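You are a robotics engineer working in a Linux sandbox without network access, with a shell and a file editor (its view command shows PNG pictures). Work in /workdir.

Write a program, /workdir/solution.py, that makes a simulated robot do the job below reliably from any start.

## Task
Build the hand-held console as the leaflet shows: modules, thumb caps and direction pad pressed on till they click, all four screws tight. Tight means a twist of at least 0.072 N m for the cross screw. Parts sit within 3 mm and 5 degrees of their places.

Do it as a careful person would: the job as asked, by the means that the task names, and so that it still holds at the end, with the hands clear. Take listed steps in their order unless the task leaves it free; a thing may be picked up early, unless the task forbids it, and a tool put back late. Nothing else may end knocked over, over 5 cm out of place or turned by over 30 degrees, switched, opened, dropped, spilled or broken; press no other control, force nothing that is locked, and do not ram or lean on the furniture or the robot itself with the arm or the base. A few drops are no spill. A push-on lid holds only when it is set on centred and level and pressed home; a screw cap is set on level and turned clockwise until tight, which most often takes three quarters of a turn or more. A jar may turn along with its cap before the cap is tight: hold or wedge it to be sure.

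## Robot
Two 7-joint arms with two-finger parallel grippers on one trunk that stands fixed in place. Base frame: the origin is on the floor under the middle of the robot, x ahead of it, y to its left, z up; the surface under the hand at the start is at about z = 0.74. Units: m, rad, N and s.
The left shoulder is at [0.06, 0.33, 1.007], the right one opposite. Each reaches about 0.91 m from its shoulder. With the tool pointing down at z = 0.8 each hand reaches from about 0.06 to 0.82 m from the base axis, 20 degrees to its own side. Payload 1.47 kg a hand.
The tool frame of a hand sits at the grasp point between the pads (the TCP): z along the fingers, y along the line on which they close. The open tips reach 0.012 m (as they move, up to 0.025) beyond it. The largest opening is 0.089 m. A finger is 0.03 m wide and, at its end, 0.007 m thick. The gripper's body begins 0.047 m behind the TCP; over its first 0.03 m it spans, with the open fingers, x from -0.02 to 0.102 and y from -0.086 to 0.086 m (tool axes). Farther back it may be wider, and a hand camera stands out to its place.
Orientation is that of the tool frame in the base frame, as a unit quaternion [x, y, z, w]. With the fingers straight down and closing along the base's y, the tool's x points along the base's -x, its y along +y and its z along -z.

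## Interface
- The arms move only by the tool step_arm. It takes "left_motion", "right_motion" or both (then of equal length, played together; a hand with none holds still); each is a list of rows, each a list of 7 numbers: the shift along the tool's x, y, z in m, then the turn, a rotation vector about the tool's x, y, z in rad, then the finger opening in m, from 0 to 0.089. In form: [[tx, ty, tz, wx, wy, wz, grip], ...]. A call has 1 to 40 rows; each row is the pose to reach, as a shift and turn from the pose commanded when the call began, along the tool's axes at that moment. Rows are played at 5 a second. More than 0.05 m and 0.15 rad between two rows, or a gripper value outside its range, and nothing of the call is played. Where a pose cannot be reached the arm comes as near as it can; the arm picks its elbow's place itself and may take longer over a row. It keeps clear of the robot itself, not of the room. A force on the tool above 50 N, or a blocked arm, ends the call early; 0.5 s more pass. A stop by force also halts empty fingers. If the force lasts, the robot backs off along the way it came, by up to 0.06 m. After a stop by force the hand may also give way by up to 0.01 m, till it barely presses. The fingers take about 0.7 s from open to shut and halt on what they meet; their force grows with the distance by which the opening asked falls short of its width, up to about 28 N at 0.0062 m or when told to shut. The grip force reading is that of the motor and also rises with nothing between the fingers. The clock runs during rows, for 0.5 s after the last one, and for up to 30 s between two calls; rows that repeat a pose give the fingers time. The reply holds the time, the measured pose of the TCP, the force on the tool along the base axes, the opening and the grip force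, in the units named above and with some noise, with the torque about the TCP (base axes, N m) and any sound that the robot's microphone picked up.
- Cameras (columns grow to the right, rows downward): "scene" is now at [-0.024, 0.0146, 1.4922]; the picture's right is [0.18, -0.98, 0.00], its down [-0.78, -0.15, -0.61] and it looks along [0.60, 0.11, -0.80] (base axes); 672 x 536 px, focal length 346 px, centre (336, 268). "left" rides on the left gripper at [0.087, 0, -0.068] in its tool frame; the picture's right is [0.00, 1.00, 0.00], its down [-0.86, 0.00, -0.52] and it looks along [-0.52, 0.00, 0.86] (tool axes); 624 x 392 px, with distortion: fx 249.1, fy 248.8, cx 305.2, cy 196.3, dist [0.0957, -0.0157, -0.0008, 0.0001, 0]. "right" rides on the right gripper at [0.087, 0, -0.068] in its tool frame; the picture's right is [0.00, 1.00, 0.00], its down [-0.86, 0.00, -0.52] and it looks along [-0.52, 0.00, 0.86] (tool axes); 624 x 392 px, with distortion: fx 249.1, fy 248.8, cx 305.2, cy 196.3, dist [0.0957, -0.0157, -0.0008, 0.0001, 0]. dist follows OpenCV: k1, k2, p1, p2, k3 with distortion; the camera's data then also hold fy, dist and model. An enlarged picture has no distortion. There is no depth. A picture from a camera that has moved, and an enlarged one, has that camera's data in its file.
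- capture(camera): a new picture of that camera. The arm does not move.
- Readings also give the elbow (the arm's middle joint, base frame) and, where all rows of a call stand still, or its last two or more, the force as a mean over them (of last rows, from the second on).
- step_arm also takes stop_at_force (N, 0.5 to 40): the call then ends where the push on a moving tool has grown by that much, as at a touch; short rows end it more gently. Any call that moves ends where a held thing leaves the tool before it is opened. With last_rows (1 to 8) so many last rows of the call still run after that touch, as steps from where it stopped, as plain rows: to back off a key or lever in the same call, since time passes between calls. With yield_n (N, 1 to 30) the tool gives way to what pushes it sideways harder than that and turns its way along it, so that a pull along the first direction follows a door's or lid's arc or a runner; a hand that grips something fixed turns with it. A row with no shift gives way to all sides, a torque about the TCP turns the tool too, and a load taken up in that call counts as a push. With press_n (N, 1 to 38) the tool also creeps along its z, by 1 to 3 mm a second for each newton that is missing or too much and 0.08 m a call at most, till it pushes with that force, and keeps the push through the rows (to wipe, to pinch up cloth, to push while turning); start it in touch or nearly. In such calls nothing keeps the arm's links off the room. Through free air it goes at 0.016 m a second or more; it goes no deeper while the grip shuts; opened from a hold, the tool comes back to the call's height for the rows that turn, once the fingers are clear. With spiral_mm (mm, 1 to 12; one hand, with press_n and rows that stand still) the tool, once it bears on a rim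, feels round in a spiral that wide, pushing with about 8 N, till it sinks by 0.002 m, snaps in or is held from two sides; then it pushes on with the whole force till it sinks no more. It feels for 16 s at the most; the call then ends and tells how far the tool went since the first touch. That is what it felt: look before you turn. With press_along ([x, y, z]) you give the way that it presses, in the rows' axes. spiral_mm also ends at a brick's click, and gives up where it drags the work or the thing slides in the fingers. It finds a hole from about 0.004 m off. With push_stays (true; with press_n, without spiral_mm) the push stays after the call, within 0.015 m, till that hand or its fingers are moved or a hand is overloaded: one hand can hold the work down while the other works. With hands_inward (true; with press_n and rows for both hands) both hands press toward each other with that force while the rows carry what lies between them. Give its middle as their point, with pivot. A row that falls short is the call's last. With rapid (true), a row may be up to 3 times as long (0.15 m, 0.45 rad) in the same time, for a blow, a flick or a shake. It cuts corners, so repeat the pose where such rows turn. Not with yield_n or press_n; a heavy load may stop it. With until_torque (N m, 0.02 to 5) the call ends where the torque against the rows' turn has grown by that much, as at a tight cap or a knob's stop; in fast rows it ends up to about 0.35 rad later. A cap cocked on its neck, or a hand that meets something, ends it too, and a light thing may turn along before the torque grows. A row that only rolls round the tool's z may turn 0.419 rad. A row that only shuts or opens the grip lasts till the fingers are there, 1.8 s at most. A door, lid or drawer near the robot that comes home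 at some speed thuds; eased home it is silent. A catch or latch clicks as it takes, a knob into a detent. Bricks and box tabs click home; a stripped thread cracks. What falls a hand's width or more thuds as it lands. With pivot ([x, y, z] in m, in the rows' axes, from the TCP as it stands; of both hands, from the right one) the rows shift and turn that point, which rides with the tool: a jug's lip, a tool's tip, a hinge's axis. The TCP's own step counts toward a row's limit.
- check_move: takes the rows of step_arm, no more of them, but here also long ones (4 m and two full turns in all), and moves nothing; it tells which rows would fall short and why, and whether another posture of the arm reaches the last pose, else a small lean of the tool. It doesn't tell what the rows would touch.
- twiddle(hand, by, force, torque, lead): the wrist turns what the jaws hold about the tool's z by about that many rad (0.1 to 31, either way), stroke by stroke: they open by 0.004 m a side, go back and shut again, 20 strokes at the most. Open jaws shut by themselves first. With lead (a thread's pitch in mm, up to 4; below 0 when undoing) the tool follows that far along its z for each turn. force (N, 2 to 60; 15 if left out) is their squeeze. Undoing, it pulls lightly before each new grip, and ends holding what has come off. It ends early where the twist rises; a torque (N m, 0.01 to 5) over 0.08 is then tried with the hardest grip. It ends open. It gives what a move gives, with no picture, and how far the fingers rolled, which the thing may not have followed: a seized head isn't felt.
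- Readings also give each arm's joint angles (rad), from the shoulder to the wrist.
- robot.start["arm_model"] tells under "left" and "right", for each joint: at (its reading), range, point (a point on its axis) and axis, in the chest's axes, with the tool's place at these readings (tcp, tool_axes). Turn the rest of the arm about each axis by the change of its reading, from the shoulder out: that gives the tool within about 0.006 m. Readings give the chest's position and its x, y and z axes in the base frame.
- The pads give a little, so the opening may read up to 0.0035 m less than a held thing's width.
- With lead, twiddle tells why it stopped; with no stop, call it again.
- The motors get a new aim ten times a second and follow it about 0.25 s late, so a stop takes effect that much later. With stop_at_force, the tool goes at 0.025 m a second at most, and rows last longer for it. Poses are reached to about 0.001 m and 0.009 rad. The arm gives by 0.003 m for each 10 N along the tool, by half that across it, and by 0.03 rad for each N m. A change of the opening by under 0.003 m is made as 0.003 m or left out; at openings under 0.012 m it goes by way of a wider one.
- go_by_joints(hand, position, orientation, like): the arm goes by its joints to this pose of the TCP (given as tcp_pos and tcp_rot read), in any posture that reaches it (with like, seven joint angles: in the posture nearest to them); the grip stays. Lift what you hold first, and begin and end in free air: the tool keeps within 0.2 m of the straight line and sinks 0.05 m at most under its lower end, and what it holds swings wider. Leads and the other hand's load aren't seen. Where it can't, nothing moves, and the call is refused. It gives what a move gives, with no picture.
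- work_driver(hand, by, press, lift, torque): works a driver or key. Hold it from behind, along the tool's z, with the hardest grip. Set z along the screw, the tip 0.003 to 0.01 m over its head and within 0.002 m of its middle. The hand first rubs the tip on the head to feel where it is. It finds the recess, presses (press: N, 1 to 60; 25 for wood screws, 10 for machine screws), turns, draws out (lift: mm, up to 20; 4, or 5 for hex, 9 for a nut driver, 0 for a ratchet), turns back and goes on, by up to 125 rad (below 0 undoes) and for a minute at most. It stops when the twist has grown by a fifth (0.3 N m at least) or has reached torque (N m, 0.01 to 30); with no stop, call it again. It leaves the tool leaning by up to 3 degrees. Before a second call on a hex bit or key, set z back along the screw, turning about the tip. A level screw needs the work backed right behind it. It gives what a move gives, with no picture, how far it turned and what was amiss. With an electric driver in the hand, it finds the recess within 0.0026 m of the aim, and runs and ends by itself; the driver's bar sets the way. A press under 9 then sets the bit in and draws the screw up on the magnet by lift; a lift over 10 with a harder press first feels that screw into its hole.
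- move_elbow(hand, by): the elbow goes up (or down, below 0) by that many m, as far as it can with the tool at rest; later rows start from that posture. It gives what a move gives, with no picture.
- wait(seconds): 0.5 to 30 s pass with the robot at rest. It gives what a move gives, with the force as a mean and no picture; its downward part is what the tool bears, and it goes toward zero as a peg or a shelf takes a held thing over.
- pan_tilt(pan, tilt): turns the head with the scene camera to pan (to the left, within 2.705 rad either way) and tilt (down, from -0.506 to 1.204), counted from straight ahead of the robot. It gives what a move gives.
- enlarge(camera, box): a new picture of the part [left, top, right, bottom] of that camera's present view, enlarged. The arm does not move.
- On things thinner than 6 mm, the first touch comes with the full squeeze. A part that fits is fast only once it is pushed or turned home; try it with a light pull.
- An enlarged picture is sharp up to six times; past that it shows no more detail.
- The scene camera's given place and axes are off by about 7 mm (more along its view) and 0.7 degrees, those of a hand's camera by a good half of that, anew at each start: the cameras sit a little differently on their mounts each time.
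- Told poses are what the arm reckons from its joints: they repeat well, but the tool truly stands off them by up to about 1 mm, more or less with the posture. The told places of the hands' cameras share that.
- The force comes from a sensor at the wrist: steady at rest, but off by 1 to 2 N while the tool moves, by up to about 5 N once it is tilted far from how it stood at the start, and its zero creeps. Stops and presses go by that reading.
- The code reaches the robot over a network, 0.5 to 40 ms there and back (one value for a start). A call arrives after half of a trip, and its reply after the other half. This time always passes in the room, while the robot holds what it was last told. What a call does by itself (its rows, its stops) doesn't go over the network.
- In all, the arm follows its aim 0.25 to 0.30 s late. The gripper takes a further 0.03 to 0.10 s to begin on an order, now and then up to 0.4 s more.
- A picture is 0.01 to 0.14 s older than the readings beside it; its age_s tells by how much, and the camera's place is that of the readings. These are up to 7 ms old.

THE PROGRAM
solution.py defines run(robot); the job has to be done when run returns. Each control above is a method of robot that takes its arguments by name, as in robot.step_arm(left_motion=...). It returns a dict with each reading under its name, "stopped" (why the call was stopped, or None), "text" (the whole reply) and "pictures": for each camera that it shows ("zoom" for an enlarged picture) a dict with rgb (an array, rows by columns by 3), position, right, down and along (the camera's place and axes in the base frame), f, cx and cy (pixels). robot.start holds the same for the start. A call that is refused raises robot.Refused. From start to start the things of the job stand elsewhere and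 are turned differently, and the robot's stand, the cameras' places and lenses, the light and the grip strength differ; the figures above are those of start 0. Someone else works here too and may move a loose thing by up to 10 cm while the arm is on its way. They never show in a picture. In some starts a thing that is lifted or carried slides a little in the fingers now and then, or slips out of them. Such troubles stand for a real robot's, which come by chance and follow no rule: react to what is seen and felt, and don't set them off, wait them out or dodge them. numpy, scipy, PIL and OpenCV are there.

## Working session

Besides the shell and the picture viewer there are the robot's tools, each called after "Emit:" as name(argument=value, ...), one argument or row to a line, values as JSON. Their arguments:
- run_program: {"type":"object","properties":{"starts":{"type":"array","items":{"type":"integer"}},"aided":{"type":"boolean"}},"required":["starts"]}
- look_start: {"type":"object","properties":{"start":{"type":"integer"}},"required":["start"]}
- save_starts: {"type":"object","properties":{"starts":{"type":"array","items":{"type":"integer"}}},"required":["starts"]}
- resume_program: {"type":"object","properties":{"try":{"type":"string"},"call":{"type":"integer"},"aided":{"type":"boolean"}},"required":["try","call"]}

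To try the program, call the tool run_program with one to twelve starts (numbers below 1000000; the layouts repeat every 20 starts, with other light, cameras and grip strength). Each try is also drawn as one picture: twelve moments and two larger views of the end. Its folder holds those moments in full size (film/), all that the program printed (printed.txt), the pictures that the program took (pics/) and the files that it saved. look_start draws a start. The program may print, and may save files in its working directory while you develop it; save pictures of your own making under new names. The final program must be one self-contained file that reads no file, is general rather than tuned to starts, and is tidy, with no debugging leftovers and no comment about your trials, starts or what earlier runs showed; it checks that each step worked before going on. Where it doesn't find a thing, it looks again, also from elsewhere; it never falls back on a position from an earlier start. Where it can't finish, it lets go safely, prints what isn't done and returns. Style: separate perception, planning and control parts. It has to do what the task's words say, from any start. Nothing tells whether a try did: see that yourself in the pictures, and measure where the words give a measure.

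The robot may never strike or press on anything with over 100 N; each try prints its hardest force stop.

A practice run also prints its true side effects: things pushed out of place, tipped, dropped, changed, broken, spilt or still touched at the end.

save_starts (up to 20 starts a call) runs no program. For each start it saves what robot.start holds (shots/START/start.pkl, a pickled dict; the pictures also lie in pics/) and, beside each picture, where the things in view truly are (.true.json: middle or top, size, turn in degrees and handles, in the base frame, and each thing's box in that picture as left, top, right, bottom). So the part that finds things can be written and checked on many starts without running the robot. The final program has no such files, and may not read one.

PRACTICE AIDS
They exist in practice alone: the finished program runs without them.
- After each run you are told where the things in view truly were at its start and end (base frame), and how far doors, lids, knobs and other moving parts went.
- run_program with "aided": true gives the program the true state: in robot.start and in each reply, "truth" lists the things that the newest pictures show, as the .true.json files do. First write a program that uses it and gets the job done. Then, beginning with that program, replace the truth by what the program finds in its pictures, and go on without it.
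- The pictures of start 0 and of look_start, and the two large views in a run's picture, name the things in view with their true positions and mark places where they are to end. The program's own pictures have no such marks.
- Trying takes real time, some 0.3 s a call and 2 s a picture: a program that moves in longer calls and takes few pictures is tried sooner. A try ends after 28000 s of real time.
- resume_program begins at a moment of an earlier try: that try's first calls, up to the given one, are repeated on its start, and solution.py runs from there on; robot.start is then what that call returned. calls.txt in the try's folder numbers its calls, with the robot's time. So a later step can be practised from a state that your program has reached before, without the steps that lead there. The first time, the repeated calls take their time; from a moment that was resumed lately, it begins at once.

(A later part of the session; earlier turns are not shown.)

```bash
cd /workdir; cat src/a_geometry.py src/b_models.py
```

```text
"""Builds the hand-held console of the leaflet with a two-armed robot.

Parts of this file: geometry, part models, perception, planning, control and the job itself.
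Lengths are in metres, except in the part models, which are written in millimetres.
"""
import itertools

import cv2
import numpy as np
from scipy.optimize import least_squares
from scipy.spatial import ConvexHull
from scipy.spatial.transform import Rotation

# ======================================================================== geometry

MM = 0.001
UP = np.array([0.0, 0.0, 1.0])


def unit(v):
    v = np.asarray(v, float)
    return v / np.maximum(np.linalg.norm(v, axis=-1, keepdims=True), 1e-12)


def wrap(angle, period=2 * np.pi):
    return (angle + period / 2) % period - period / 2


def rotation(axis, angle):
    x, y, z = axis
    k = np.array([[0, -z, y], [z, 0, -x], [-y, x, 0]])
    return np.eye(3) + np.sin(angle) * k + (1 - np.cos(angle)) * (k @ k)


def frame(rot=None, pos=(0, 0, 0)):
    t = np.eye(4)
    t[:3, :3] = np.eye(3) if rot is None else rot
    t[:3, 3] = pos
    return t


def shift(x=0.0, y=0.0, z=0.0):
    return frame(None, (x, y, z))


def turn_x(angle):
    return frame(rotation((1, 0, 0), angle))


def turn_y(angle):
    return frame(rotation((0, 1, 0), angle))


def turn_z(angle):
    return frame(rotation((0, 0, 1), angle))


def flat(x, y, z, yaw):
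    return shift(x, y, z) @ turn_z(yaw)


def twist(six):
    """The frame given by a shift and a rotation vector."""
    return frame(Rotation.from_rotvec(six[3:]).as_matrix(), six[:3])


def untwist(t):
    return np.r_[t[:3, 3], Rotation.from_matrix(t[:3, :3]).as_rotvec()]


def inverse(t):
    return frame(t[:3, :3].T, -t[:3, :3].T @ t[:3, 3])


def apply(t, points):
    return np.asarray(points, float) @ t[:3, :3].T + t[:3, 3]


def yaw_of(t):
    return float(np.arctan2(t[1, 0], t[0, 0]))


def tilt_of(t):
    return float(np.arccos(np.clip(t[2, 2], -1, 1)))


def levelled(t):
    return flat(*t[:3, 3], yaw_of(t))


def spun(pose, toward):
    """The pose turned about its own z until its x points as near as can be along the given direction."""
    x, y, _ = np.asarray(toward) @ pose[:3, :3]
    return pose @ turn_z(np.arctan2(y, x))


def apart(a, b):
    """Distance between two frames in the plane of the bench."""
    return float(np.linalg.norm(a[:2, 3] - b[:2, 3]))


# ======================================================================== part models
# A part's frame has its origin in the middle of its underside. In the finished console x points to
# the player's right and y away from the player.

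# An edge shows always, where its outside or its inside faces the camera, from low down on, or only from beneath.
ALWAYS, OUTWARD, INWARD, LOW, BENEATH = 0, 1, -1, 2, 3


def outline_line(a, b, z, seen=ALWAYS, weight=1.0):
    """Points on a level edge from a to b, whose outside lies to the right."""
    a, b = np.array(a, float), np.array(b, float)
    length = np.linalg.norm(b - a)
    count = int(np.clip(length / 2.0, 2, 26))
    margin = min(0.25, 1.5 / length)
    along = unit(b - a)
    return [(*(a + s * (b - a)), z, along[1], -along[0], seen, weight)
            for s in np.linspace(margin, 1 - margin, count)]


def outline_polygon(corners, z, seen=ALWAYS, weight=1.0):
    return [point for a, b in zip(corners, corners[1:] + corners[:1])
            for point in outline_line(a, b, z, seen, weight)]


def outline_rect(x, y, length, width, z, seen=ALWAYS, weight=1.0):
    corners = [(x + sx * length / 2, y + sy * width / 2) for sx, sy in ((-1, -1), (1, -1), (1, 1), (-1, 1))]
    return outline_polygon(corners, z, seen, weight)


def outline_circle(x, y, diameter, z, seen=ALWAYS, weight=1.0, least=10):
    angles = np.linspace(0, 2 * np.pi, int(np.clip(diameter * 1.6, least, 40)), endpoint=False)
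    return [(x + diameter / 2 * np.cos(a), y + diameter / 2 * np.sin(a), z, np.cos(a), np.sin(a), seen, weight)
            for a in angles]


def outline_cross(length, width, z, ends, seen=ALWAYS):
    a, b = width / 2, length / 2
    return [point for k in range(4)
            for start, end, height in (((a, -a), (b, -a), z), ((b, -a), (b, a), ends), ((b, a), (a, a), z))
            for point in outline_line(*apply(turn_z(k * np.pi / 2), [(*start, 0), (*end, 0)])[:, :2], height, seen)]


def cutout(outline, *measures, top=28, bottom=25):
    """The rims of an opening in a plate. Where the opening's wall is in sight, its lower rim is the clear one."""
    return outline(*measures, top, ALWAYS, 0.3) + outline(*measures, top, OUTWARD) + outline(*measures, bottom, INWARD)


def box(x, y, length, width, bottom, top):
    return x, y, length / 2, width / 2, bottom, top, 0


def cylinder(x, y, diameter, bottom, top):
    return x, y, diameter / 2, diameter / 2, bottom, top, 1


def both_sides(make, places):
    return [item for x, y in places for side in (-1, 1) for item in make(side * x, y)]


def walls_of(solids, spacing):
    """Points on the upright faces of the solids."""
    points = []
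    for x, y, hx, hy, bottom, top, is_round in solids:
        if is_round:
            rim = [(hx * np.cos(a), hx * np.sin(a)) for a in np.arange(48) * np.pi / 24]
        else:
            xs, ys = (np.linspace(-half, half, int(2 * half / spacing) + 2) for half in (hx, hy))
            rim = [*itertools.product(xs, (-hy, hy)), *itertools.product((-hx, hx), ys)]
        points += [(x + u, y + v, z) for u, v in rim for z in np.linspace(bottom, top, int((top - bottom) / spacing) + 2)]
    return np.array(points)


class Shape:
    """The visible edges and the solid blocks of a part, with what helps to recognise it.

    `body` is the shape that is fitted in free space, and `own` its pose in this one's frame.
    """

    def __init__(self, name, size, edges, solids, period=2 * np.pi, tint=None, rests=(0,), hides_edges=True):
        edges = np.array(edges, float)
        self.name = name
        self.size = np.array(size) * MM
        self.radius = float(np.hypot(*self.size[:2]) / 2)
        self.points = edges[:, :3] * MM
        self.normals = np.c_[edges[:, 3:5], np.zeros(len(edges))]
        self.tangents = np.cross(UP, self.normals)
        self.seen = edges[:, 5]
        self.weights = edges[:, 6]
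        self.solids = np.array(solids, float) * ([MM] * 6 + [1])
        self.walls = walls_of(self.solids, max(1.5 * MM, self.radius / 15))
        self.hull = self.walls[ConvexHull(self.walls).vertices]
        self.middle = (self.walls.min(axis=0) + self.walls.max(axis=0)) / 2
        self.shields = self.solids if hides_edges else []
        self.period = period
        self.tint = tint
        self.rests = np.array(rests) * MM
        self.body, self.own = self, np.eye(4)

    def edges(self, pose, eye):
        """Edge points and their directions in the base frame, and which of them face the eye."""
        points = apply(pose, self.points)
        sight = unit(eye - points) @ pose[:3, :3]
        visible = np.select([self.seen == ALWAYS, self.seen == LOW, self.seen == BENEATH],
                            [True, sight[:, 2] < 0.55, sight[:, 2] < -0.7],
                            np.sum(sight * self.normals, axis=1) * self.seen > 0.2)
        return points, self.tangents @ pose[:3, :3].T, visible


class Turned(Shape):
    """A round thing about its own z. Its flanks, given as heights and radii, show as outlines from any side."""

    def __init__(self, name, size, rims, flanks, spacing, solids, period=0, tint=None):
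        super().__init__(name, size, rims, solids, period, tint)
        self.flanks = np.array([(z, r0 + (z - z0) * (r1 - r0) / (z1 - z0), (r1 - r0) / (z1 - z0))
                                for flank in flanks for (z0, r0), (z1, r1) in zip(flank, flank[1:])
                                for z in np.arange(z0 + min(spacing, z1 - z0) / 2, z1, spacing)]) * [MM, MM, 1]
        self.weights = np.r_[self.weights, np.ones(2 * len(self.flanks))]

    def edges(self, pose, eye):
        points, tangents, visible = super().edges(pose, eye)
        x, y, z = apply(inverse(pose), eye)
        heights, radii, slopes = np.tile(self.flanks, (2, 1)).T
        grazing = (radii + slopes * (z - heights)) / max(np.hypot(x, y), 1e-6)
        angles = np.arctan2(y, x) + np.repeat((-1, 1), len(self.flanks)) * np.arccos(np.clip(grazing, -1, 1))
        outward = np.c_[np.cos(angles), np.sin(angles), np.zeros(len(angles))]
        return (np.r_[points, apply(pose, outward * radii[:, None] + heights[:, None] * UP)],
                np.r_[tangents, unit(UP + slopes[:, None] * outward) @ pose[:3, :3].T],
                np.r_[visible, np.abs(grazing) < 0.95])


SCREW_HOLES = [(sx * 110.65, sy * 45.65) for sx, sy in ((-1, -1), (1, 1), (1, -1), (-1, 1))]
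CORNERS = [(110.65, -45.65), (110.65, 45.65)]
STUDS = [(94, -22), (94, 30), (20, -22), (20, 33)]
SCREEN_POSTS = list(itertools.product((-47.5, 47.5), (-26.5, 26.5)))
BUTTONS = [(86, -8.4), (86, -23.6), (78.4, -16), (93.6, -16)]

BACK = Shape(
    "back shell", (240, 110, 39),
    outline_rect(0, 0, 240.2, 110.1, 14) + outline_rect(0, 0, 234.1, 104.1, 13.8)
    + both_sides(lambda x, y: outline_rect(x, y, 5.2, 5.2, 39.1, weight=2), CORNERS)
    + both_sides(lambda x, y: outline_circle(x, y, 6.85, 13), STUDS)
    + both_sides(lambda x, y: outline_circle(x, y, 32, 6.6, weight=0.3), [(57.5, -31)])
    + outline_rect(0, 7, 64.6, 40, 7, weight=0.3),
    [box(0, 0, 240, 110, 0, 3), box(0, -53.5, 240, 3, 0, 14), box(0, 53.5, 240, 3, 0, 14),
     box(-118.5, 0, 3, 110, 0, 14), box(118.5, 0, 3, 110, 0, 14)]
    + both_sides(lambda x, y: [box(x, y, 12, 12, 0, 39)], CORNERS)
    + both_sides(lambda x, y: [cylinder(x, y, 7, 0, 13)], STUDS + [(64, 4)]),
    tint="pale")

BOARD = Shape(
    "main board", (204, 64, 32),
    outline_rect(0, 0, 204, 64.1, 1.5)
    + both_sides(lambda x, y: outline_circle(x, y, 4.5, 1.7, weight=2), [(64, 0)])
    + outline_rect(-23.75, 17, 37.2, 4.9, 8.6) + outline_rect(-23.75, -17, 37.2, 4.9, 8.6)
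    + outline_rect(33.15, 14, 21.9, 4.9, 8.6) + outline_rect(33.15, -14, 21.9, 4.9, 8.6)
    + outline_rect(7.95, 0, 13.9, 25.8, 11.1)
    + both_sides(lambda x, y: outline_rect(x, y, 15.9, 15.7, 13.6), [(86, 19)])
    + outline_circle(-86, -16, 18.1, 10.1) + outline_circle(-86, -16, 10, 22.1)
    + outline_circle(86, -16, 28.6, 1.7, OUTWARD)
    + [point for x, y in BUTTONS for point in outline_circle(x, y, 8.5, 32.1)],
    [box(0, 0, 204, 64, 0, 1.6), box(7.95, 0, 14, 26, 1.6, 11), cylinder(86, -16, 28.6, 1.6, 28),
     cylinder(-86, -16, 18, 1.6, 10), cylinder(-86, -16, 10, 1.6, 22)]
    + [box(x, side * y, length, 4.9, 1.6, 8.6) for x, y, length in ((-23.75, 17, 37.2), (33.15, 14, 21.9))
       for side in (-1, 1)]
    + [cylinder(x, y, 8.5, 28, 32) for x, y in BUTTONS]
    + both_sides(lambda x, y: [box(x, y, 16, 16, 1.6, 13.6), cylinder(x, y, 4, 13, 31)], [(86, 19)])
    + [box(x, y, 9, 9, 1.6, 24.5) for x, y in SCREEN_POSTS],
    tint="green", rests=(14, 0))

FRONT = Shape(
    "front shell", (240, 110, 28),
    outline_rect(0, 0, 240.2, 109.9, 28) + cutout(outline_rect, 0, 4, 94.2, 54.1)
    + both_sides(lambda x, y: cutout(outline_circle, x, y, 31), [(86, -12)])
    + both_sides(lambda x, y: cutout(outline_circle, x, y, 21.7), [(86, 23)])
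    + both_sides(lambda x, y: outline_circle(x, y, 5.5, 28.2, weight=2), CORNERS),
    [box(0, -39, 240, 32, 0, 28), box(0, 43, 240, 24, 0, 28), box(-83.5, 0, 73, 110, 0, 28),
     box(83.5, 0, 73, 110, 0, 28)],
    tint="teal", hides_edges=False)

SCREEN = Shape(
    "screen", (100, 58, 6),
    outline_rect(0, 0, 99.2, 57.4, 6.1) + outline_rect(0, 0, 99.8, 58, 0, OUTWARD, 0.5),
    [box(0, 0, 100, 58, 0, 6)], period=np.pi, tint="dark", rests=(14, 0))

BATTERY = Shape(
    "battery", (60, 36, 9.4),
    outline_rect(0, 0, 58, 34.8, 9.4) + outline_rect(0, 0, 59.9, 36, 0, OUTWARD, 0.5)
    + outline_line((-21.6, -17), (-21.6, 17), 9.4, weight=0.5) + outline_rect(0, 0, 59.9, 36, 0, LOW),
    [box(0, 0, 60, 36, 0, 9)], tint="yellow")

SPEAKER = Turned(
    "speaker", (28, 28, 8.6),
    outline_circle(0, 0, 27.9, 8.6) + outline_circle(0, 0, 24.8, 8.6, weight=0.5) + outline_circle(0, 0, 27.9, 0.8, LOW),
    [[(1, 14), (8, 14)]], 3.5, [cylinder(0, 0, 28, 0, 8.6)], tint="dark")

PROCESSOR = Shape(
    "processor module", (40, 40, 15),
    outline_rect(0, 0, 40, 40, 7.6) + outline_rect(0, -17.6, 10.1, 3.15, 7.7, weight=2) + outline_rect(0, 0, 40, 40, 6, LOW)
    + [point for fin in np.linspace(-9.475, 9.475, 6) for x in (fin - 0.525, fin + 0.525)
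       for point in outline_line((x, -10), (x, 10), 14.6, weight=0.3)],
    [box(0, 0, 40, 40, 6, 7.6), box(0, 0, 20, 20, 7.6, 14.6), box(0, -17, 35, 0.9, 0, 6), box(0, 17, 35, 0.9, 0, 6)],
    tint="blue")

AMPLIFIER = Shape(
    "amplifier module", (24, 34, 15),
    outline_rect(0, 0, 24, 34, 7.6) + outline_rect(0, -14.6, 10.1, 3.15, 7.7, weight=2) + outline_rect(0, 0, 24, 34, 6, LOW)
    + both_sides(lambda x, y: outline_circle(x, y, 6.9, 14.4), [(4.4, 3)]),
    [box(0, 0, 24, 34, 6, 7.6), box(0, -14, 19, 0.9, 0, 6), box(0, 14, 19, 0.9, 0, 6)]
    + both_sides(lambda x, y: [cylinder(x, y, 6.9, 7.6, 14.4)], [(4.4, 3)]),
    tint="red")

CAP = Turned(
    "thumb cap", (19, 19, 15),
    outline_circle(0, 0, 19, 15) + outline_circle(0, 0, 14.8, 0, OUTWARD, 0.5)
    + outline_circle(0, 0, 19, 12.5, LOW, 0.5) + outline_circle(0, 0, 14.8, 0, LOW, 0.5),
    [[(0, 7.4), (12.5, 7.4)], [(12.5, 9.5), (15, 9.5)]], 2,
    [cylinder(0, 0, 19, 12.5, 15), cylinder(0, 0, 14.8, 0, 13)], tint="dark")

PAD = Turned(
    "direction pad", (27, 27, 14),
    outline_cross(27, 8.6, 14, 13.4) + outline_cross(27, 8.6, 7, 7, LOW) + outline_circle(0, 0, 17.5, 0, LOW),
    [[(0, 8.75), (7, 8.75)]], 3.5, [box(0, 0, 27, 8.6, 7, 13.6), box(0, 0, 8.6, 27, 7, 13.6), cylinder(0, 0, 17.5, 0, 7)],
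    period=np.pi / 2, tint="orange")

LEAFLET_LEAN = np.radians(28)
LEAFLET = Shape(
    "leaflet", (60, 420, 260),
    [point for y in (-210, -105, 0, 105) for point in outline_line((0, y), (0, y + 105), 0)]
    + [(z * np.tan(LEAFLET_LEAN), side * 210, z, 0, side, ALWAYS, 4) for z in (6, 12, 18, 24) for side in (-1, 1)],
    [box(75, 0, 150, 430, 0, 300)])


class Lying(Shape):
    """A round thing at rest on the bench, seen from above: a level shape whose x runs from its tip to its back."""

    def __init__(self, turned, own, size, solids, tint):
        points, tangents, visible = turned.edges(own, UP)
        visible &= ~hidden(points, UP, turned.solids, own)
        rows = [(*point / MM, *unit(np.cross(tangent, UP))[:2], ALWAYS, 1)
                for point, tangent in zip(points[visible], tangents[visible])]
        super().__init__(turned.name, size, rows, solids, tint=tint)
        self.body, self.own = turned, own
        self.walls, self.hull, self.middle = (apply(own, points) for points in (turned.walls, turned.hull, turned.middle))


def finger_reach(width):
    """How far the finger tips stand beyond the TCP at this opening."""
    return float(np.sqrt(0.055 ** 2 - (width / 2 - 0.009) ** 2) - 0.030)


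def gripper_solids(width):
    """The fingers and their links in the tool frame."""
    half, tip = width / 2 / MM, finger_reach(width) / MM
    solids = [solid for side in (-1, 1) for solid in (
        box(0, side * (half + 3.5), 31, 8, tip - 38, tip + 0.5),
        box(0, side * (half + 10.5), 19, 8, tip - 48, tip - 8.5),
        box(0, side * (half / 2 + 28), 30, half + 50, -50, tip - 42))]
    return np.array(solids, float) * ([MM] * 6 + [1])


def hidden(points, eye, solids, pose, inset=0.4 * MM):
    """Which points lie behind one of the solids, seen from the eye."""
    local = inverse(pose)
    start = apply(local, points)[:, None]
    ray = apply(local, eye) - start
    ray = np.where(np.abs(ray) < 1e-9, 1e-9, ray)
    centre = np.c_[solids[:, :2], solids[:, 4:6].mean(axis=1)]
    half = np.c_[solids[:, 2:4], (solids[:, 5] - solids[:, 4]) / 2] - inset
    ends = np.sort([(centre - half - start) / ray, (centre + half - start) / ray], axis=0)
    enter, leave = np.maximum(ends[0].max(axis=2), 0), np.minimum(ends[1].min(axis=2), 1)
    offset, level = (start - centre)[..., :2], ray[..., :2]
    nearest = np.clip(-(offset * level).sum(axis=2) / (level ** 2).sum(axis=2), enter, leave)
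    through_round = np.linalg.norm(offset + nearest[..., None] * level, axis=2) < half[:, 0]
    return ((enter < leave) & ((solids[:, 6] == 0) | through_round)).any(axis=1)


def clearances(points, solids, pose):
    """The distance from each point to the solids; below zero inside."""
    local = apply(inverse(pose), points)[:, None]
    side = np.abs(local[..., :2] - solids[:, :2])
    gap_box = side - solids[:, 2:4]
    gap_box = np.linalg.norm(np.maximum(gap_box, 0), axis=2) + np.minimum(gap_box.max(axis=2), 0)
    gap = np.where(solids[:, 6] > 0, np.linalg.norm(side, axis=2) - solids[:, 2], gap_box)
    rise = np.maximum(local[..., 2] - solids[:, 5], solids[:, 4] - local[..., 2])
    return (np.hypot(np.maximum(gap, 0), np.maximum(rise, 0)) + np.minimum(np.maximum(gap, rise), 0)).min(axis=1)


SCREW_TIP, SCREW_TOP = -9.5 * MM, 2.5 * MM
SCREW = Turned(
    "screw", (9, 9, 12),
    outline_circle(0, 0, 8.9, -1.5, OUTWARD, least=20) + outline_circle(0, 0, 8.9, 1.1, OUTWARD, least=20)
    + outline_circle(0, 0, 7.35, 2.5, weight=0.5, least=20) + outline_circle(0, 0, 5.7, 2.5, weight=0.5, least=20)
    + outline_circle(0, 0, 3.4, -9.5, OUTWARD, 0.7) + outline_circle(0, 0, 3.4, -9.5, BENEATH, least=14)
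    + outline_circle(0, 0, 8.9, -1.5, BENEATH, least=30),
    [[(-8.4, 2.35), (-2.8, 2.35)], [(-1.55, 4.45), (1.2, 4.45)]], 0.75,
    [cylinder(0, 0, 8.8, -1.5, 2.2), cylinder(0, 0, 4.7, -9, -1.5)], tint="metal")
LYING_SCREW = Lying(SCREW, shift(z=4.74 * MM) @ turn_y(np.radians(71.3)), (20, 9, 9), [box(-3.5, 0, 13, 9, 0, 9)],
                    "metal")

DRIVER_TIP = -103.3 * MM
BLADE_RIM = outline_circle(0, 0, 6, -87.7, OUTWARD, 3, least=20)
BLADE_FLANKS = [[(-103, 1.2), (-101.5, 2.4), (-99, 2.9), (-88, 2.9)], [(-87, 3), (-6, 3)]]
HANDLE_FLANK = [(0, 10), (1.5, 11.8), (4.5, 13), (9, 13.1), (15, 12.3), (23, 12.5), (30, 13.8), (40, 15.5), (50, 16.2),
                (86, 16.5), (92, 16.2), (96, 15), (99, 12.3), (101, 8.5)]
DRIVER_SOLIDS = [cylinder(0, 0, 5.6, -98, 0), cylinder(0, 0, 23.6, 2, 36), cylinder(0, 0, 29.5, 38, 93)]
BLADE = Turned("blade", (6, 6, 103), BLADE_RIM, BLADE_FLANKS, 2.5, DRIVER_SOLIDS)
DRIVER = Turned(
    "screwdriver", (33, 33, 205),
    BLADE_RIM + outline_circle(0, 0, 24.6, 23.4, OUTWARD) + outline_circle(0, 0, 32, 85.7, OUTWARD),
    BLADE_FLANKS + [HANDLE_FLANK], 2.5, DRIVER_SOLIDS)
LYING_DRIVER = Lying(DRIVER, shift(z=11.3 * MM) @ turn_y(np.radians(86.3)), (205, 33, 32),
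                     [box(-52, 0, 100, 6, 0, 14), box(50, 0, 104, 32, 0, 31)], "yellow")
```

```bash
cd /workdir; cat src/c_vision.py
```

```text
# ======================================================================== perception: pictures and edges

FEWEST_EDGES = 20
COMPASS = np.arange(12) * np.pi / 12


def disc(diameter):
    size = max(1, int(diameter)) | 1
    return cv2.getStructuringElement(cv2.MORPH_ELLIPSE, (size, size))


class View:
    """One picture without distortion, with the place of its camera."""

    def __init__(self, picture, mount=None, covers=()):
        axes = Rotation.from_matrix(np.c_[picture["right"], picture["down"], picture["along"]]).as_matrix()
        self.told = frame(axes, picture["position"])
        self.mount = np.eye(4) if mount is None else mount
        self.focal = float(picture["f"])
        self.centre = np.array([picture["cx"], picture["cy"]]) - 0.5
        self.rgb = np.asarray(picture["rgb"])
        gain = 120.0 / np.clip(np.percentile(self.rgb, 70), 60, 200)
        self.image = cv2.GaussianBlur(np.sqrt(self.rgb.astype(np.float32) * np.float32(255 * gain)), (0, 0), 0.9)
        self.covers = list(covers)
        change = np.linalg.norm(self.image[:, 2:] - self.image[:, :-2], axis=2) / 2
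        self.grain = float(np.percentile(change, 30))

    @property
    def camera(self):
        return self.told @ self.mount

    @property
    def eye(self):
        return self.camera[:3, 3]

    def project(self, points):
        local = apply(inverse(self.camera), points)
        depth = np.maximum(local[..., 2], 1e-3)
        return local[..., :2] / depth[..., None] * self.focal + self.centre, depth

    def on_plane(self, pixels, height):
        pixels = np.asarray(pixels, float)
        rays = np.concatenate([(pixels - self.centre) / self.focal, np.ones_like(pixels[..., :1])], axis=-1)
        rays = rays @ self.camera[:3, :3].T
        return self.eye + rays * ((height - self.eye[2]) / rays[..., 2:])

    def inside(self, pixels, margin=4):
        rows, columns = self.image.shape[:2]
        return np.all((pixels >= margin) & (pixels <= [columns - 1 - margin, rows - 1 - margin]), axis=-1)

    def sample(self, pixels, image=None):
        pixels = np.asarray(pixels, np.float32)
        grid = pixels.reshape(pixels.shape[0], -1, 2)
        values = cv2.remap(self.image if image is None else image, grid, None, cv2.INTER_LINEAR,
                           borderMode=cv2.BORDER_REPLICATE)
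        return values.reshape(pixels.shape[:-1] + (-1,))

    def masked(self, pixels):
        """Which pixels show the robot's own fingers."""
        if not self.covers:
            return np.zeros(pixels.shape[:-1], bool)
        mask = np.zeros(self.image.shape[:2], np.uint8)
        signs = np.array(list(itertools.product((-1, 1), (-1, 1), (0, 1))))
        for solids, pose in self.covers:
            for x, y, hx, hy, bottom, top, _ in solids:
                corners = [x, y, bottom] + signs * [hx, hy, top - bottom]
                outline = np.clip(self.project(apply(pose, corners))[0], -2e4, 2e4).astype(np.int32)
                cv2.fillConvexPoly(mask, cv2.convexHull(outline), 255)
        return self.sample(pixels, cv2.dilate(mask, np.ones((9, 9), np.uint8)))[..., 0] > 0


class Plan:
    """The pictures redrawn from above on a level plane: rows run along y, columns along x."""

    def __init__(self, views, low, high, height, step):
        self.low, self.step, self.height, self.eye = np.array(low, float), step, height, views[0].eye
        xs, ys = (np.arange(a, b + step / 2, step) for a, b in zip(low, high))
        self.points = np.stack([*np.meshgrid(xs, ys), np.full((len(ys), len(xs)), height)], axis=-1)
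        total = np.zeros(self.points.shape, np.float32)
        weight = np.zeros(self.points.shape[:2], np.float32)
        for view in views:
            pixels, depth = view.project(self.points)
            rows, columns = view.image.shape[:2]
            inward = np.minimum(pixels, [columns - 1, rows - 1] - pixels).min(axis=-1)
            share = np.clip(inward, 0, 40).astype(np.float32)
            if not share.any():
                continue
            spread = 0.45 * step * view.focal / np.median(depth)
            image = cv2.GaussianBlur(view.image, (0, 0), spread) if spread > 0.8 else view.image
            share *= ~view.masked(pixels)
            total += view.sample(pixels, image) * share[..., None]
            weight += share
        self.valid = cv2.erode((weight > 0).astype(np.uint8), np.ones((3, 3), np.uint8)) > 0
        self.image = total / np.maximum(weight, 1e-6)[..., None]

    def cells(self, points):
        cells = np.round((np.asarray(points)[..., :2] - self.low) / self.step).astype(int)
        return np.clip(cells[..., 1], 0, self.valid.shape[0] - 1), np.clip(cells[..., 0], 0, self.valid.shape[1] - 1)

    def covered_by(self, shape, pose, margin):
        """The cells that a part hides from the camera."""
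        mask = np.zeros(self.valid.shape, np.uint8)
        square = np.array(list(itertools.product((-1, 1), (-1, 1))))
        ring = np.array([(np.cos(a), np.sin(a)) for a in np.arange(16) * np.pi / 8])
        for x, y, hx, hy, bottom, top, is_round in shape.solids:
            rim = (ring if is_round else square) * [hx, hy] + [x, y]
            corners = apply(pose, [(*point, z) for point in rim for z in (0, top)])
            corners = self.eye + (corners - self.eye) * ((self.height - self.eye[2]) / (corners[:, 2:] - self.eye[2]))
            cells = np.round((corners[:, :2] - self.low) / self.step).astype(np.int32)
            cv2.fillConvexPoly(mask, cv2.convexHull(cells), 1)
        return cv2.dilate(mask, disc(2 * margin / self.step)) > 0

    def tensor(self):
        gx, gy = (cv2.Sobel(self.image, cv2.CV_32F, *order, scale=0.125) * self.valid[..., None]
                  for order in ((1, 0), (0, 1)))
        return (gx * gx).sum(axis=2), (gy * gy).sum(axis=2), (gx * gy).sum(axis=2)

    def directions(self):
        """Edge directions as doubled angles, of length 1 at a clear edge and 0 on a plain surface."""
        xx, yy, xy = self.tensor()
        floor = max(2.5, 4 * np.sqrt(np.percentile((xx + yy)[self.valid], 30))) if self.valid.any() else 1.0
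        thin = cv2.GaussianBlur(xx + yy, (0, 0), 1.0) * 0.5
        field = np.dstack([xx - yy, 2 * xy]) / (0.5 * (xx + yy) + thin + floor ** 2)[..., None]
        return field[..., 0] + 1j * field[..., 1]


def search(shape, views, low, high, base, step, yaws, count=3):
    """The level poses between two corners at which the shape's edges agree best with the pictures."""
    top = np.flatnonzero(shape.seen == ALWAYS)
    levels = np.round(shape.points[top, 2] / (1.5 * step)).astype(int)
    margin = int(shape.radius / step) + 3
    low, high = np.array(low, float), np.array(high, float)
    fields = {level: Plan(views, low - margin * step, high + margin * step,
                          base + shape.points[top[levels == level], 2].mean(), step).directions()
              for level in set(levels)}
    rows, columns = np.array(next(iter(fields.values())).shape) - 2 * margin
    fields = {level: np.ascontiguousarray(field.astype(np.complex64)) for level, field in fields.items()}
    weights = shape.weights[top] / shape.weights[top].sum()
    angles = np.arctan2(shape.normals[top, 1], shape.normals[top, 0])
    scores = np.empty((len(yaws), rows, columns), np.float32)
    for score, yaw in zip(scores, yaws):
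        cells = np.round(apply(turn_z(yaw), shape.points[top])[:, :2] / step).astype(int) + margin
        total = np.zeros((rows, columns), np.complex64)
        for (i, j), level, factor in zip(cells, levels, weights * np.exp(-2j * (angles + yaw))):
            total += np.complex64(factor) * fields[level][j:j + rows, i:i + columns]
        score[:] = total.real
    found = []
    near = max(2, int(0.25 * shape.size[:2].min() / step))
    for _ in range(count):
        k, j, i = np.unravel_index(np.argmax(scores), scores.shape)
        if scores[k, j, i] <= 0:
            break
        found.append((float(scores[k, j, i]), flat(*(low + step * np.array([i, j])), base, yaws[k])))
        same_turn = np.abs(wrap(np.array(yaws) - yaws[k], shape.period or 1e-6)) < 0.6
        scores[same_turn, max(0, j - near):j + near + 1, max(0, i - near):i + near + 1] = -1
    return found


class Relief:
    """A box of space seen from several places: how well each cell agrees with an edge in each of twelve directions."""

    def __init__(self, looks, low, high, step):
        self.low, self.steps = low, np.array([step, step, 3 * step])
        field = np.array([np.mean([Plan(views, low[:2], high[:2], z, step).directions() for views in looks], axis=0)
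                          for z in np.arange(low[2], high[2], 3 * step)])
        self.agreement = [(field * np.exp(-1j * k * np.pi / 6)).real.astype(np.float32) for k in range(12)]

    def scores(self, points, tangents, counts):
        """The mean agreement of the edge points, shifted by each number of cells up to the counts along x, y and z."""
        cells = np.round((points - self.low) / self.steps).astype(int)
        directions = np.round(np.arctan2(tangents[:, 0], -tangents[:, 1]) * 12 / np.pi).astype(int) % 12
        total = np.zeros(counts[::-1], np.float32)
        for (i, j, k), direction in zip(cells.tolist(), directions.tolist()):
            total += self.agreement[direction][k:k + counts[2], j:j + counts[1], i:i + counts[0]]
        return total / len(points)


def attitudes(shape, most_tilt):
    """The part, with its middle at the origin, tipped in all ways up to the given tilt."""
    for tilt in np.arange(0, most_tilt + 0.01, np.pi / 12):
        count = max(1, round(shape.period * np.sin(tilt) / 0.28))
        for k in range(count):
            yield turn_y(tilt) @ turn_z(shape.period * k / count) @ shift(*-shape.middle)


def seen_from_above(shape, pose):
    """Some of the edge points that show from above: those that run in the main direction, and those that run across it.

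    Each group comes as its points, their directions and the weight of all points that it stands for.
    """
    points, tangents, visible = shape.edges(pose, UP)
    visible &= np.abs(tangents[:, 2]) < 0.85
    if len(shape.shields):
        visible &= ~hidden(points, UP, shape.shields, pose)
    doubled = np.exp(2j * np.arctan2(tangents[:, 1], tangents[:, 0]))
    along = (doubled * np.conj(doubled @ (shape.weights * visible))).real > 0
    for group, count in ((along, 30), (~along, 18)):
        weights = np.cumsum(shape.weights * (visible & group))
        chosen = np.searchsorted(weights, (np.arange(count) + 0.5) / count * weights[-1])
        yield points[chosen], tangents[chosen], weights[-1]


def search_tumbled(shape, looks, places, floor, height, most_tilt):
    """For each way in which the part may be turned, the pose that agrees best with the pictures; the best first.

    Its middle is over a valid cell of the plan `places`, and it lies up to `height` over the floor.
    """
    step, margin = places.step, 1.1 * shape.radius + 0.5 * shape.size[2]
    counts = (*places.valid.shape[::-1], int(height / (3 * step)) + 2)
    relief = Relief(looks, np.r_[places.low - margin, floor - 3 * step],
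                    np.r_[places.points[-1, -1, :2] + margin, floor + height + 2 * margin + 9 * step], step)
    found = []
    for attitude in attitudes(shape, most_tilt):
        points, tangents, amounts = zip(*seen_from_above(shape, attitude))
        corner = shift(*places.low, floor - apply(attitude, shape.walls)[:, 2].min())
        for yaw in np.linspace(0, 2 * np.pi, int(np.pi * shape.radius / step), endpoint=False):
            turned = corner @ turn_z(yaw)
            along, across = (relief.scores(apply(turned, at), ways @ turned[:3, :3].T, counts) for at, ways in zip(points, tangents))
            scores = np.minimum(across + (along - across) * (amounts[0] / sum(amounts)), 2 * across + 0.1) * places.valid
            best = np.unravel_index(np.argmax(scores), scores.shape)
            found.append((scores[best] * sum(amounts) ** 0.25, shift(*best[::-1] * relief.steps) @ turned @ attitude))
    return [pose for _, pose in sorted(found, key=lambda entry: -entry[0])]


def edge_matches(shape, pose, view, reach, blockers=()):
    """Looks across each visible edge point for the edge in the picture.

    Returns the points, the direction in which a point's shift changes its miss, the misses, the points' weights
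    and how clearly an edge shows at each, from 0 to 1.
    """
    points, tangents, visible = shape.edges(pose, view.eye)
    pixels, depth = view.project(points)
    visible = visible & view.inside(pixels)
    for solids, place in [(shape.shields, pose), *view.covers, *blockers]:
        if visible.any() and len(solids):
            visible[visible] = ~hidden(points[visible], view.eye, solids, place)
    if not visible.any():
        return np.zeros((0, 3)), np.zeros((0, 3)), np.zeros(0), np.zeros(0), np.zeros(0)
    points, pixels, depth = points[visible], pixels[visible], depth[visible]
    along = unit(view.project(points + 1e-4 * tangents[visible])[0] - pixels)
    across = np.c_[-along[:, 1], along[:, 0]]
    span = max(2, int(np.ceil(reach * view.focal / np.median(depth))))
    steps = np.arange(-span - 1, span + 2)
    grid = (pixels[:, None, None] + steps[:, None, None] * across[:, None, None]
            + np.array([-2.0, 0.0, 2.0])[:, None] * along[:, None, None])
    strip = view.sample(grid)
    profile = strip.mean(axis=2)
    lengthwise = np.linalg.norm(strip[:, 2:-2, 2] - strip[:, 2:-2, 0], axis=2) / 4
    change = np.linalg.norm(profile[:, 2:] - profile[:, :-2], axis=2) / 2
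    before, peak, after = change[:, :-2], change[:, 1:-1], change[:, 2:]
    floor = max(1.2, 1.8 * view.grain)
    crest = (peak >= before) & (peak >= after) & (lengthwise < 0.45 * peak)
    merit = np.sqrt(peak) * np.exp(-0.8 * (steps[2:-2] / span) ** 2) * crest
    best = np.arange(len(points)), np.argmax(merit, axis=1)
    bend = np.minimum(before[best] - 2 * peak[best] + after[best], -1e-6)
    offset = steps[2:-2][best[1]] + np.clip(0.5 * (before[best] - after[best]) / bend, -0.5, 0.5)
    clear = (merit[best] > 0) * np.clip(peak[best] / floor - 1, 0, 1)
    slope = np.c_[across, -np.sum(across * (pixels - view.centre), axis=1) / view.focal]
    return points, slope @ view.camera[:3, :3].T, offset * depth / view.focal, shape.weights[visible], clear


class Fit:
    """A fitted pose and its covariance. Of the expected edges, the share `quality` and the amount `support` agree with it,
    and the share `weakest` of those that run in the direction in which the fewest do."""

    def __init__(self, pose, covariance, quality, support, weakest):
        self.pose, self.covariance, self.quality, self.support, self.weakest = pose, covariance, quality, support, weakest


def fit(shape, pose, views, spread, reaches, blockers=()):
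    """Moves the shape onto its edges. `spread` is the doubt about the pose, along and about its own axes."""
    def matches(within):
        return map(np.concatenate, zip(*(edge_matches(shape, pose, view, within, blockers) for view in views)))
    start, stiffness = pose, 1 / np.array(spread, float) ** 2
    pixel = min(np.linalg.norm(view.eye - pose[:3, 3]) / view.focal for view in views)
    for reach in reaches:
        points, slopes, misses, weights, clear = matches(reach)
        slopes, arms = slopes @ pose[:3, :3], apply(inverse(pose), points)
        jacobian = np.c_[slopes, np.cross(arms, slopes)]
        scale = max(reach / 3, 0.6 * pixel)
        gone, change = untwist(inverse(start) @ pose), np.zeros(6)
        for _ in range(6):
            robust = weights * clear / (1 + ((misses - jacobian @ change) / scale) ** 2) / (2 * scale) ** 2
            normal = (jacobian.T * robust) @ jacobian + np.diag(stiffness)
            change = np.linalg.solve(normal, (jacobian.T * robust) @ misses - stiffness * gone)
        pose = pose @ twist(change)
    tolerance = max(0.3 * MM, 1.0 * pixel)
    _, slopes, misses, weights, clear = matches(1.5 * tolerance)
    agreeing = weights * clear * (np.abs(misses) < tolerance)
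    facing = (unit(slopes[:, :2]) @ [np.cos(COMPASS), np.sin(COMPASS)]) ** 6
    return Fit(pose, np.linalg.inv(normal), agreeing.sum() / max(weights.sum(), FEWEST_EDGES), agreeing.sum(),
               (agreeing @ facing / (weights @ facing + 1)).min())


def camera_mount(sightings):
    """How a hand's camera truly sits against its told place, from fits of one still part seen from many sides.

    A sighting is the told camera frame, the mount assumed so far and the fit. Returns the mount, the part's
    pose and how far each sighting is left from it.
    """
    told = [sighting[0] for sighting in sightings]
    seen = [inverse(camera @ mount) @ result.pose for camera, mount, result in sightings]
    posture = np.diag([0.3 * MM] * 3 + [0.0015] * 3) ** 2
    weights = [np.linalg.cholesky(np.linalg.inv(result.covariance + posture)).T for _, _, result in sightings]
    start = sightings[0][2].pose

    def gaps(unknown):
        part = start @ twist(unknown[6:])
        return [untwist(inverse(camera @ twist(unknown[:6]) @ local) @ part) for camera, local in zip(told, seen)]

    def misses(unknown):
        scaled = [weight @ gap for weight, gap in zip(weights, gaps(unknown))]
        return np.concatenate([*scaled, unknown[:6] / ([0.005] * 3 + [0.008] * 3)])

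    unknown = least_squares(misses, np.zeros(12), x_scale=0.001, loss="soft_l1").x
    return twist(unknown[:6]), start @ twist(unknown[6:]), [np.linalg.norm(gap[:3]) for gap in gaps(unknown)]


def head_mount(landmarks):
    """How the head camera truly sits. A landmark is its told frame, a point in its own axes and that point's true place."""
    def misses(unknown):
        gaps = [np.cross(unit(seen), apply(inverse(told @ twist(unknown)), place)) / 0.002 for told, seen, place in landmarks]
        return np.concatenate([*(gap / (1 + gap @ gap / 4) ** 0.25 for gap in gaps), unknown / ([0.007] * 3 + [0.01] * 3)])
    return twist(least_squares(misses, np.zeros(6), x_scale=0.001).x)
```

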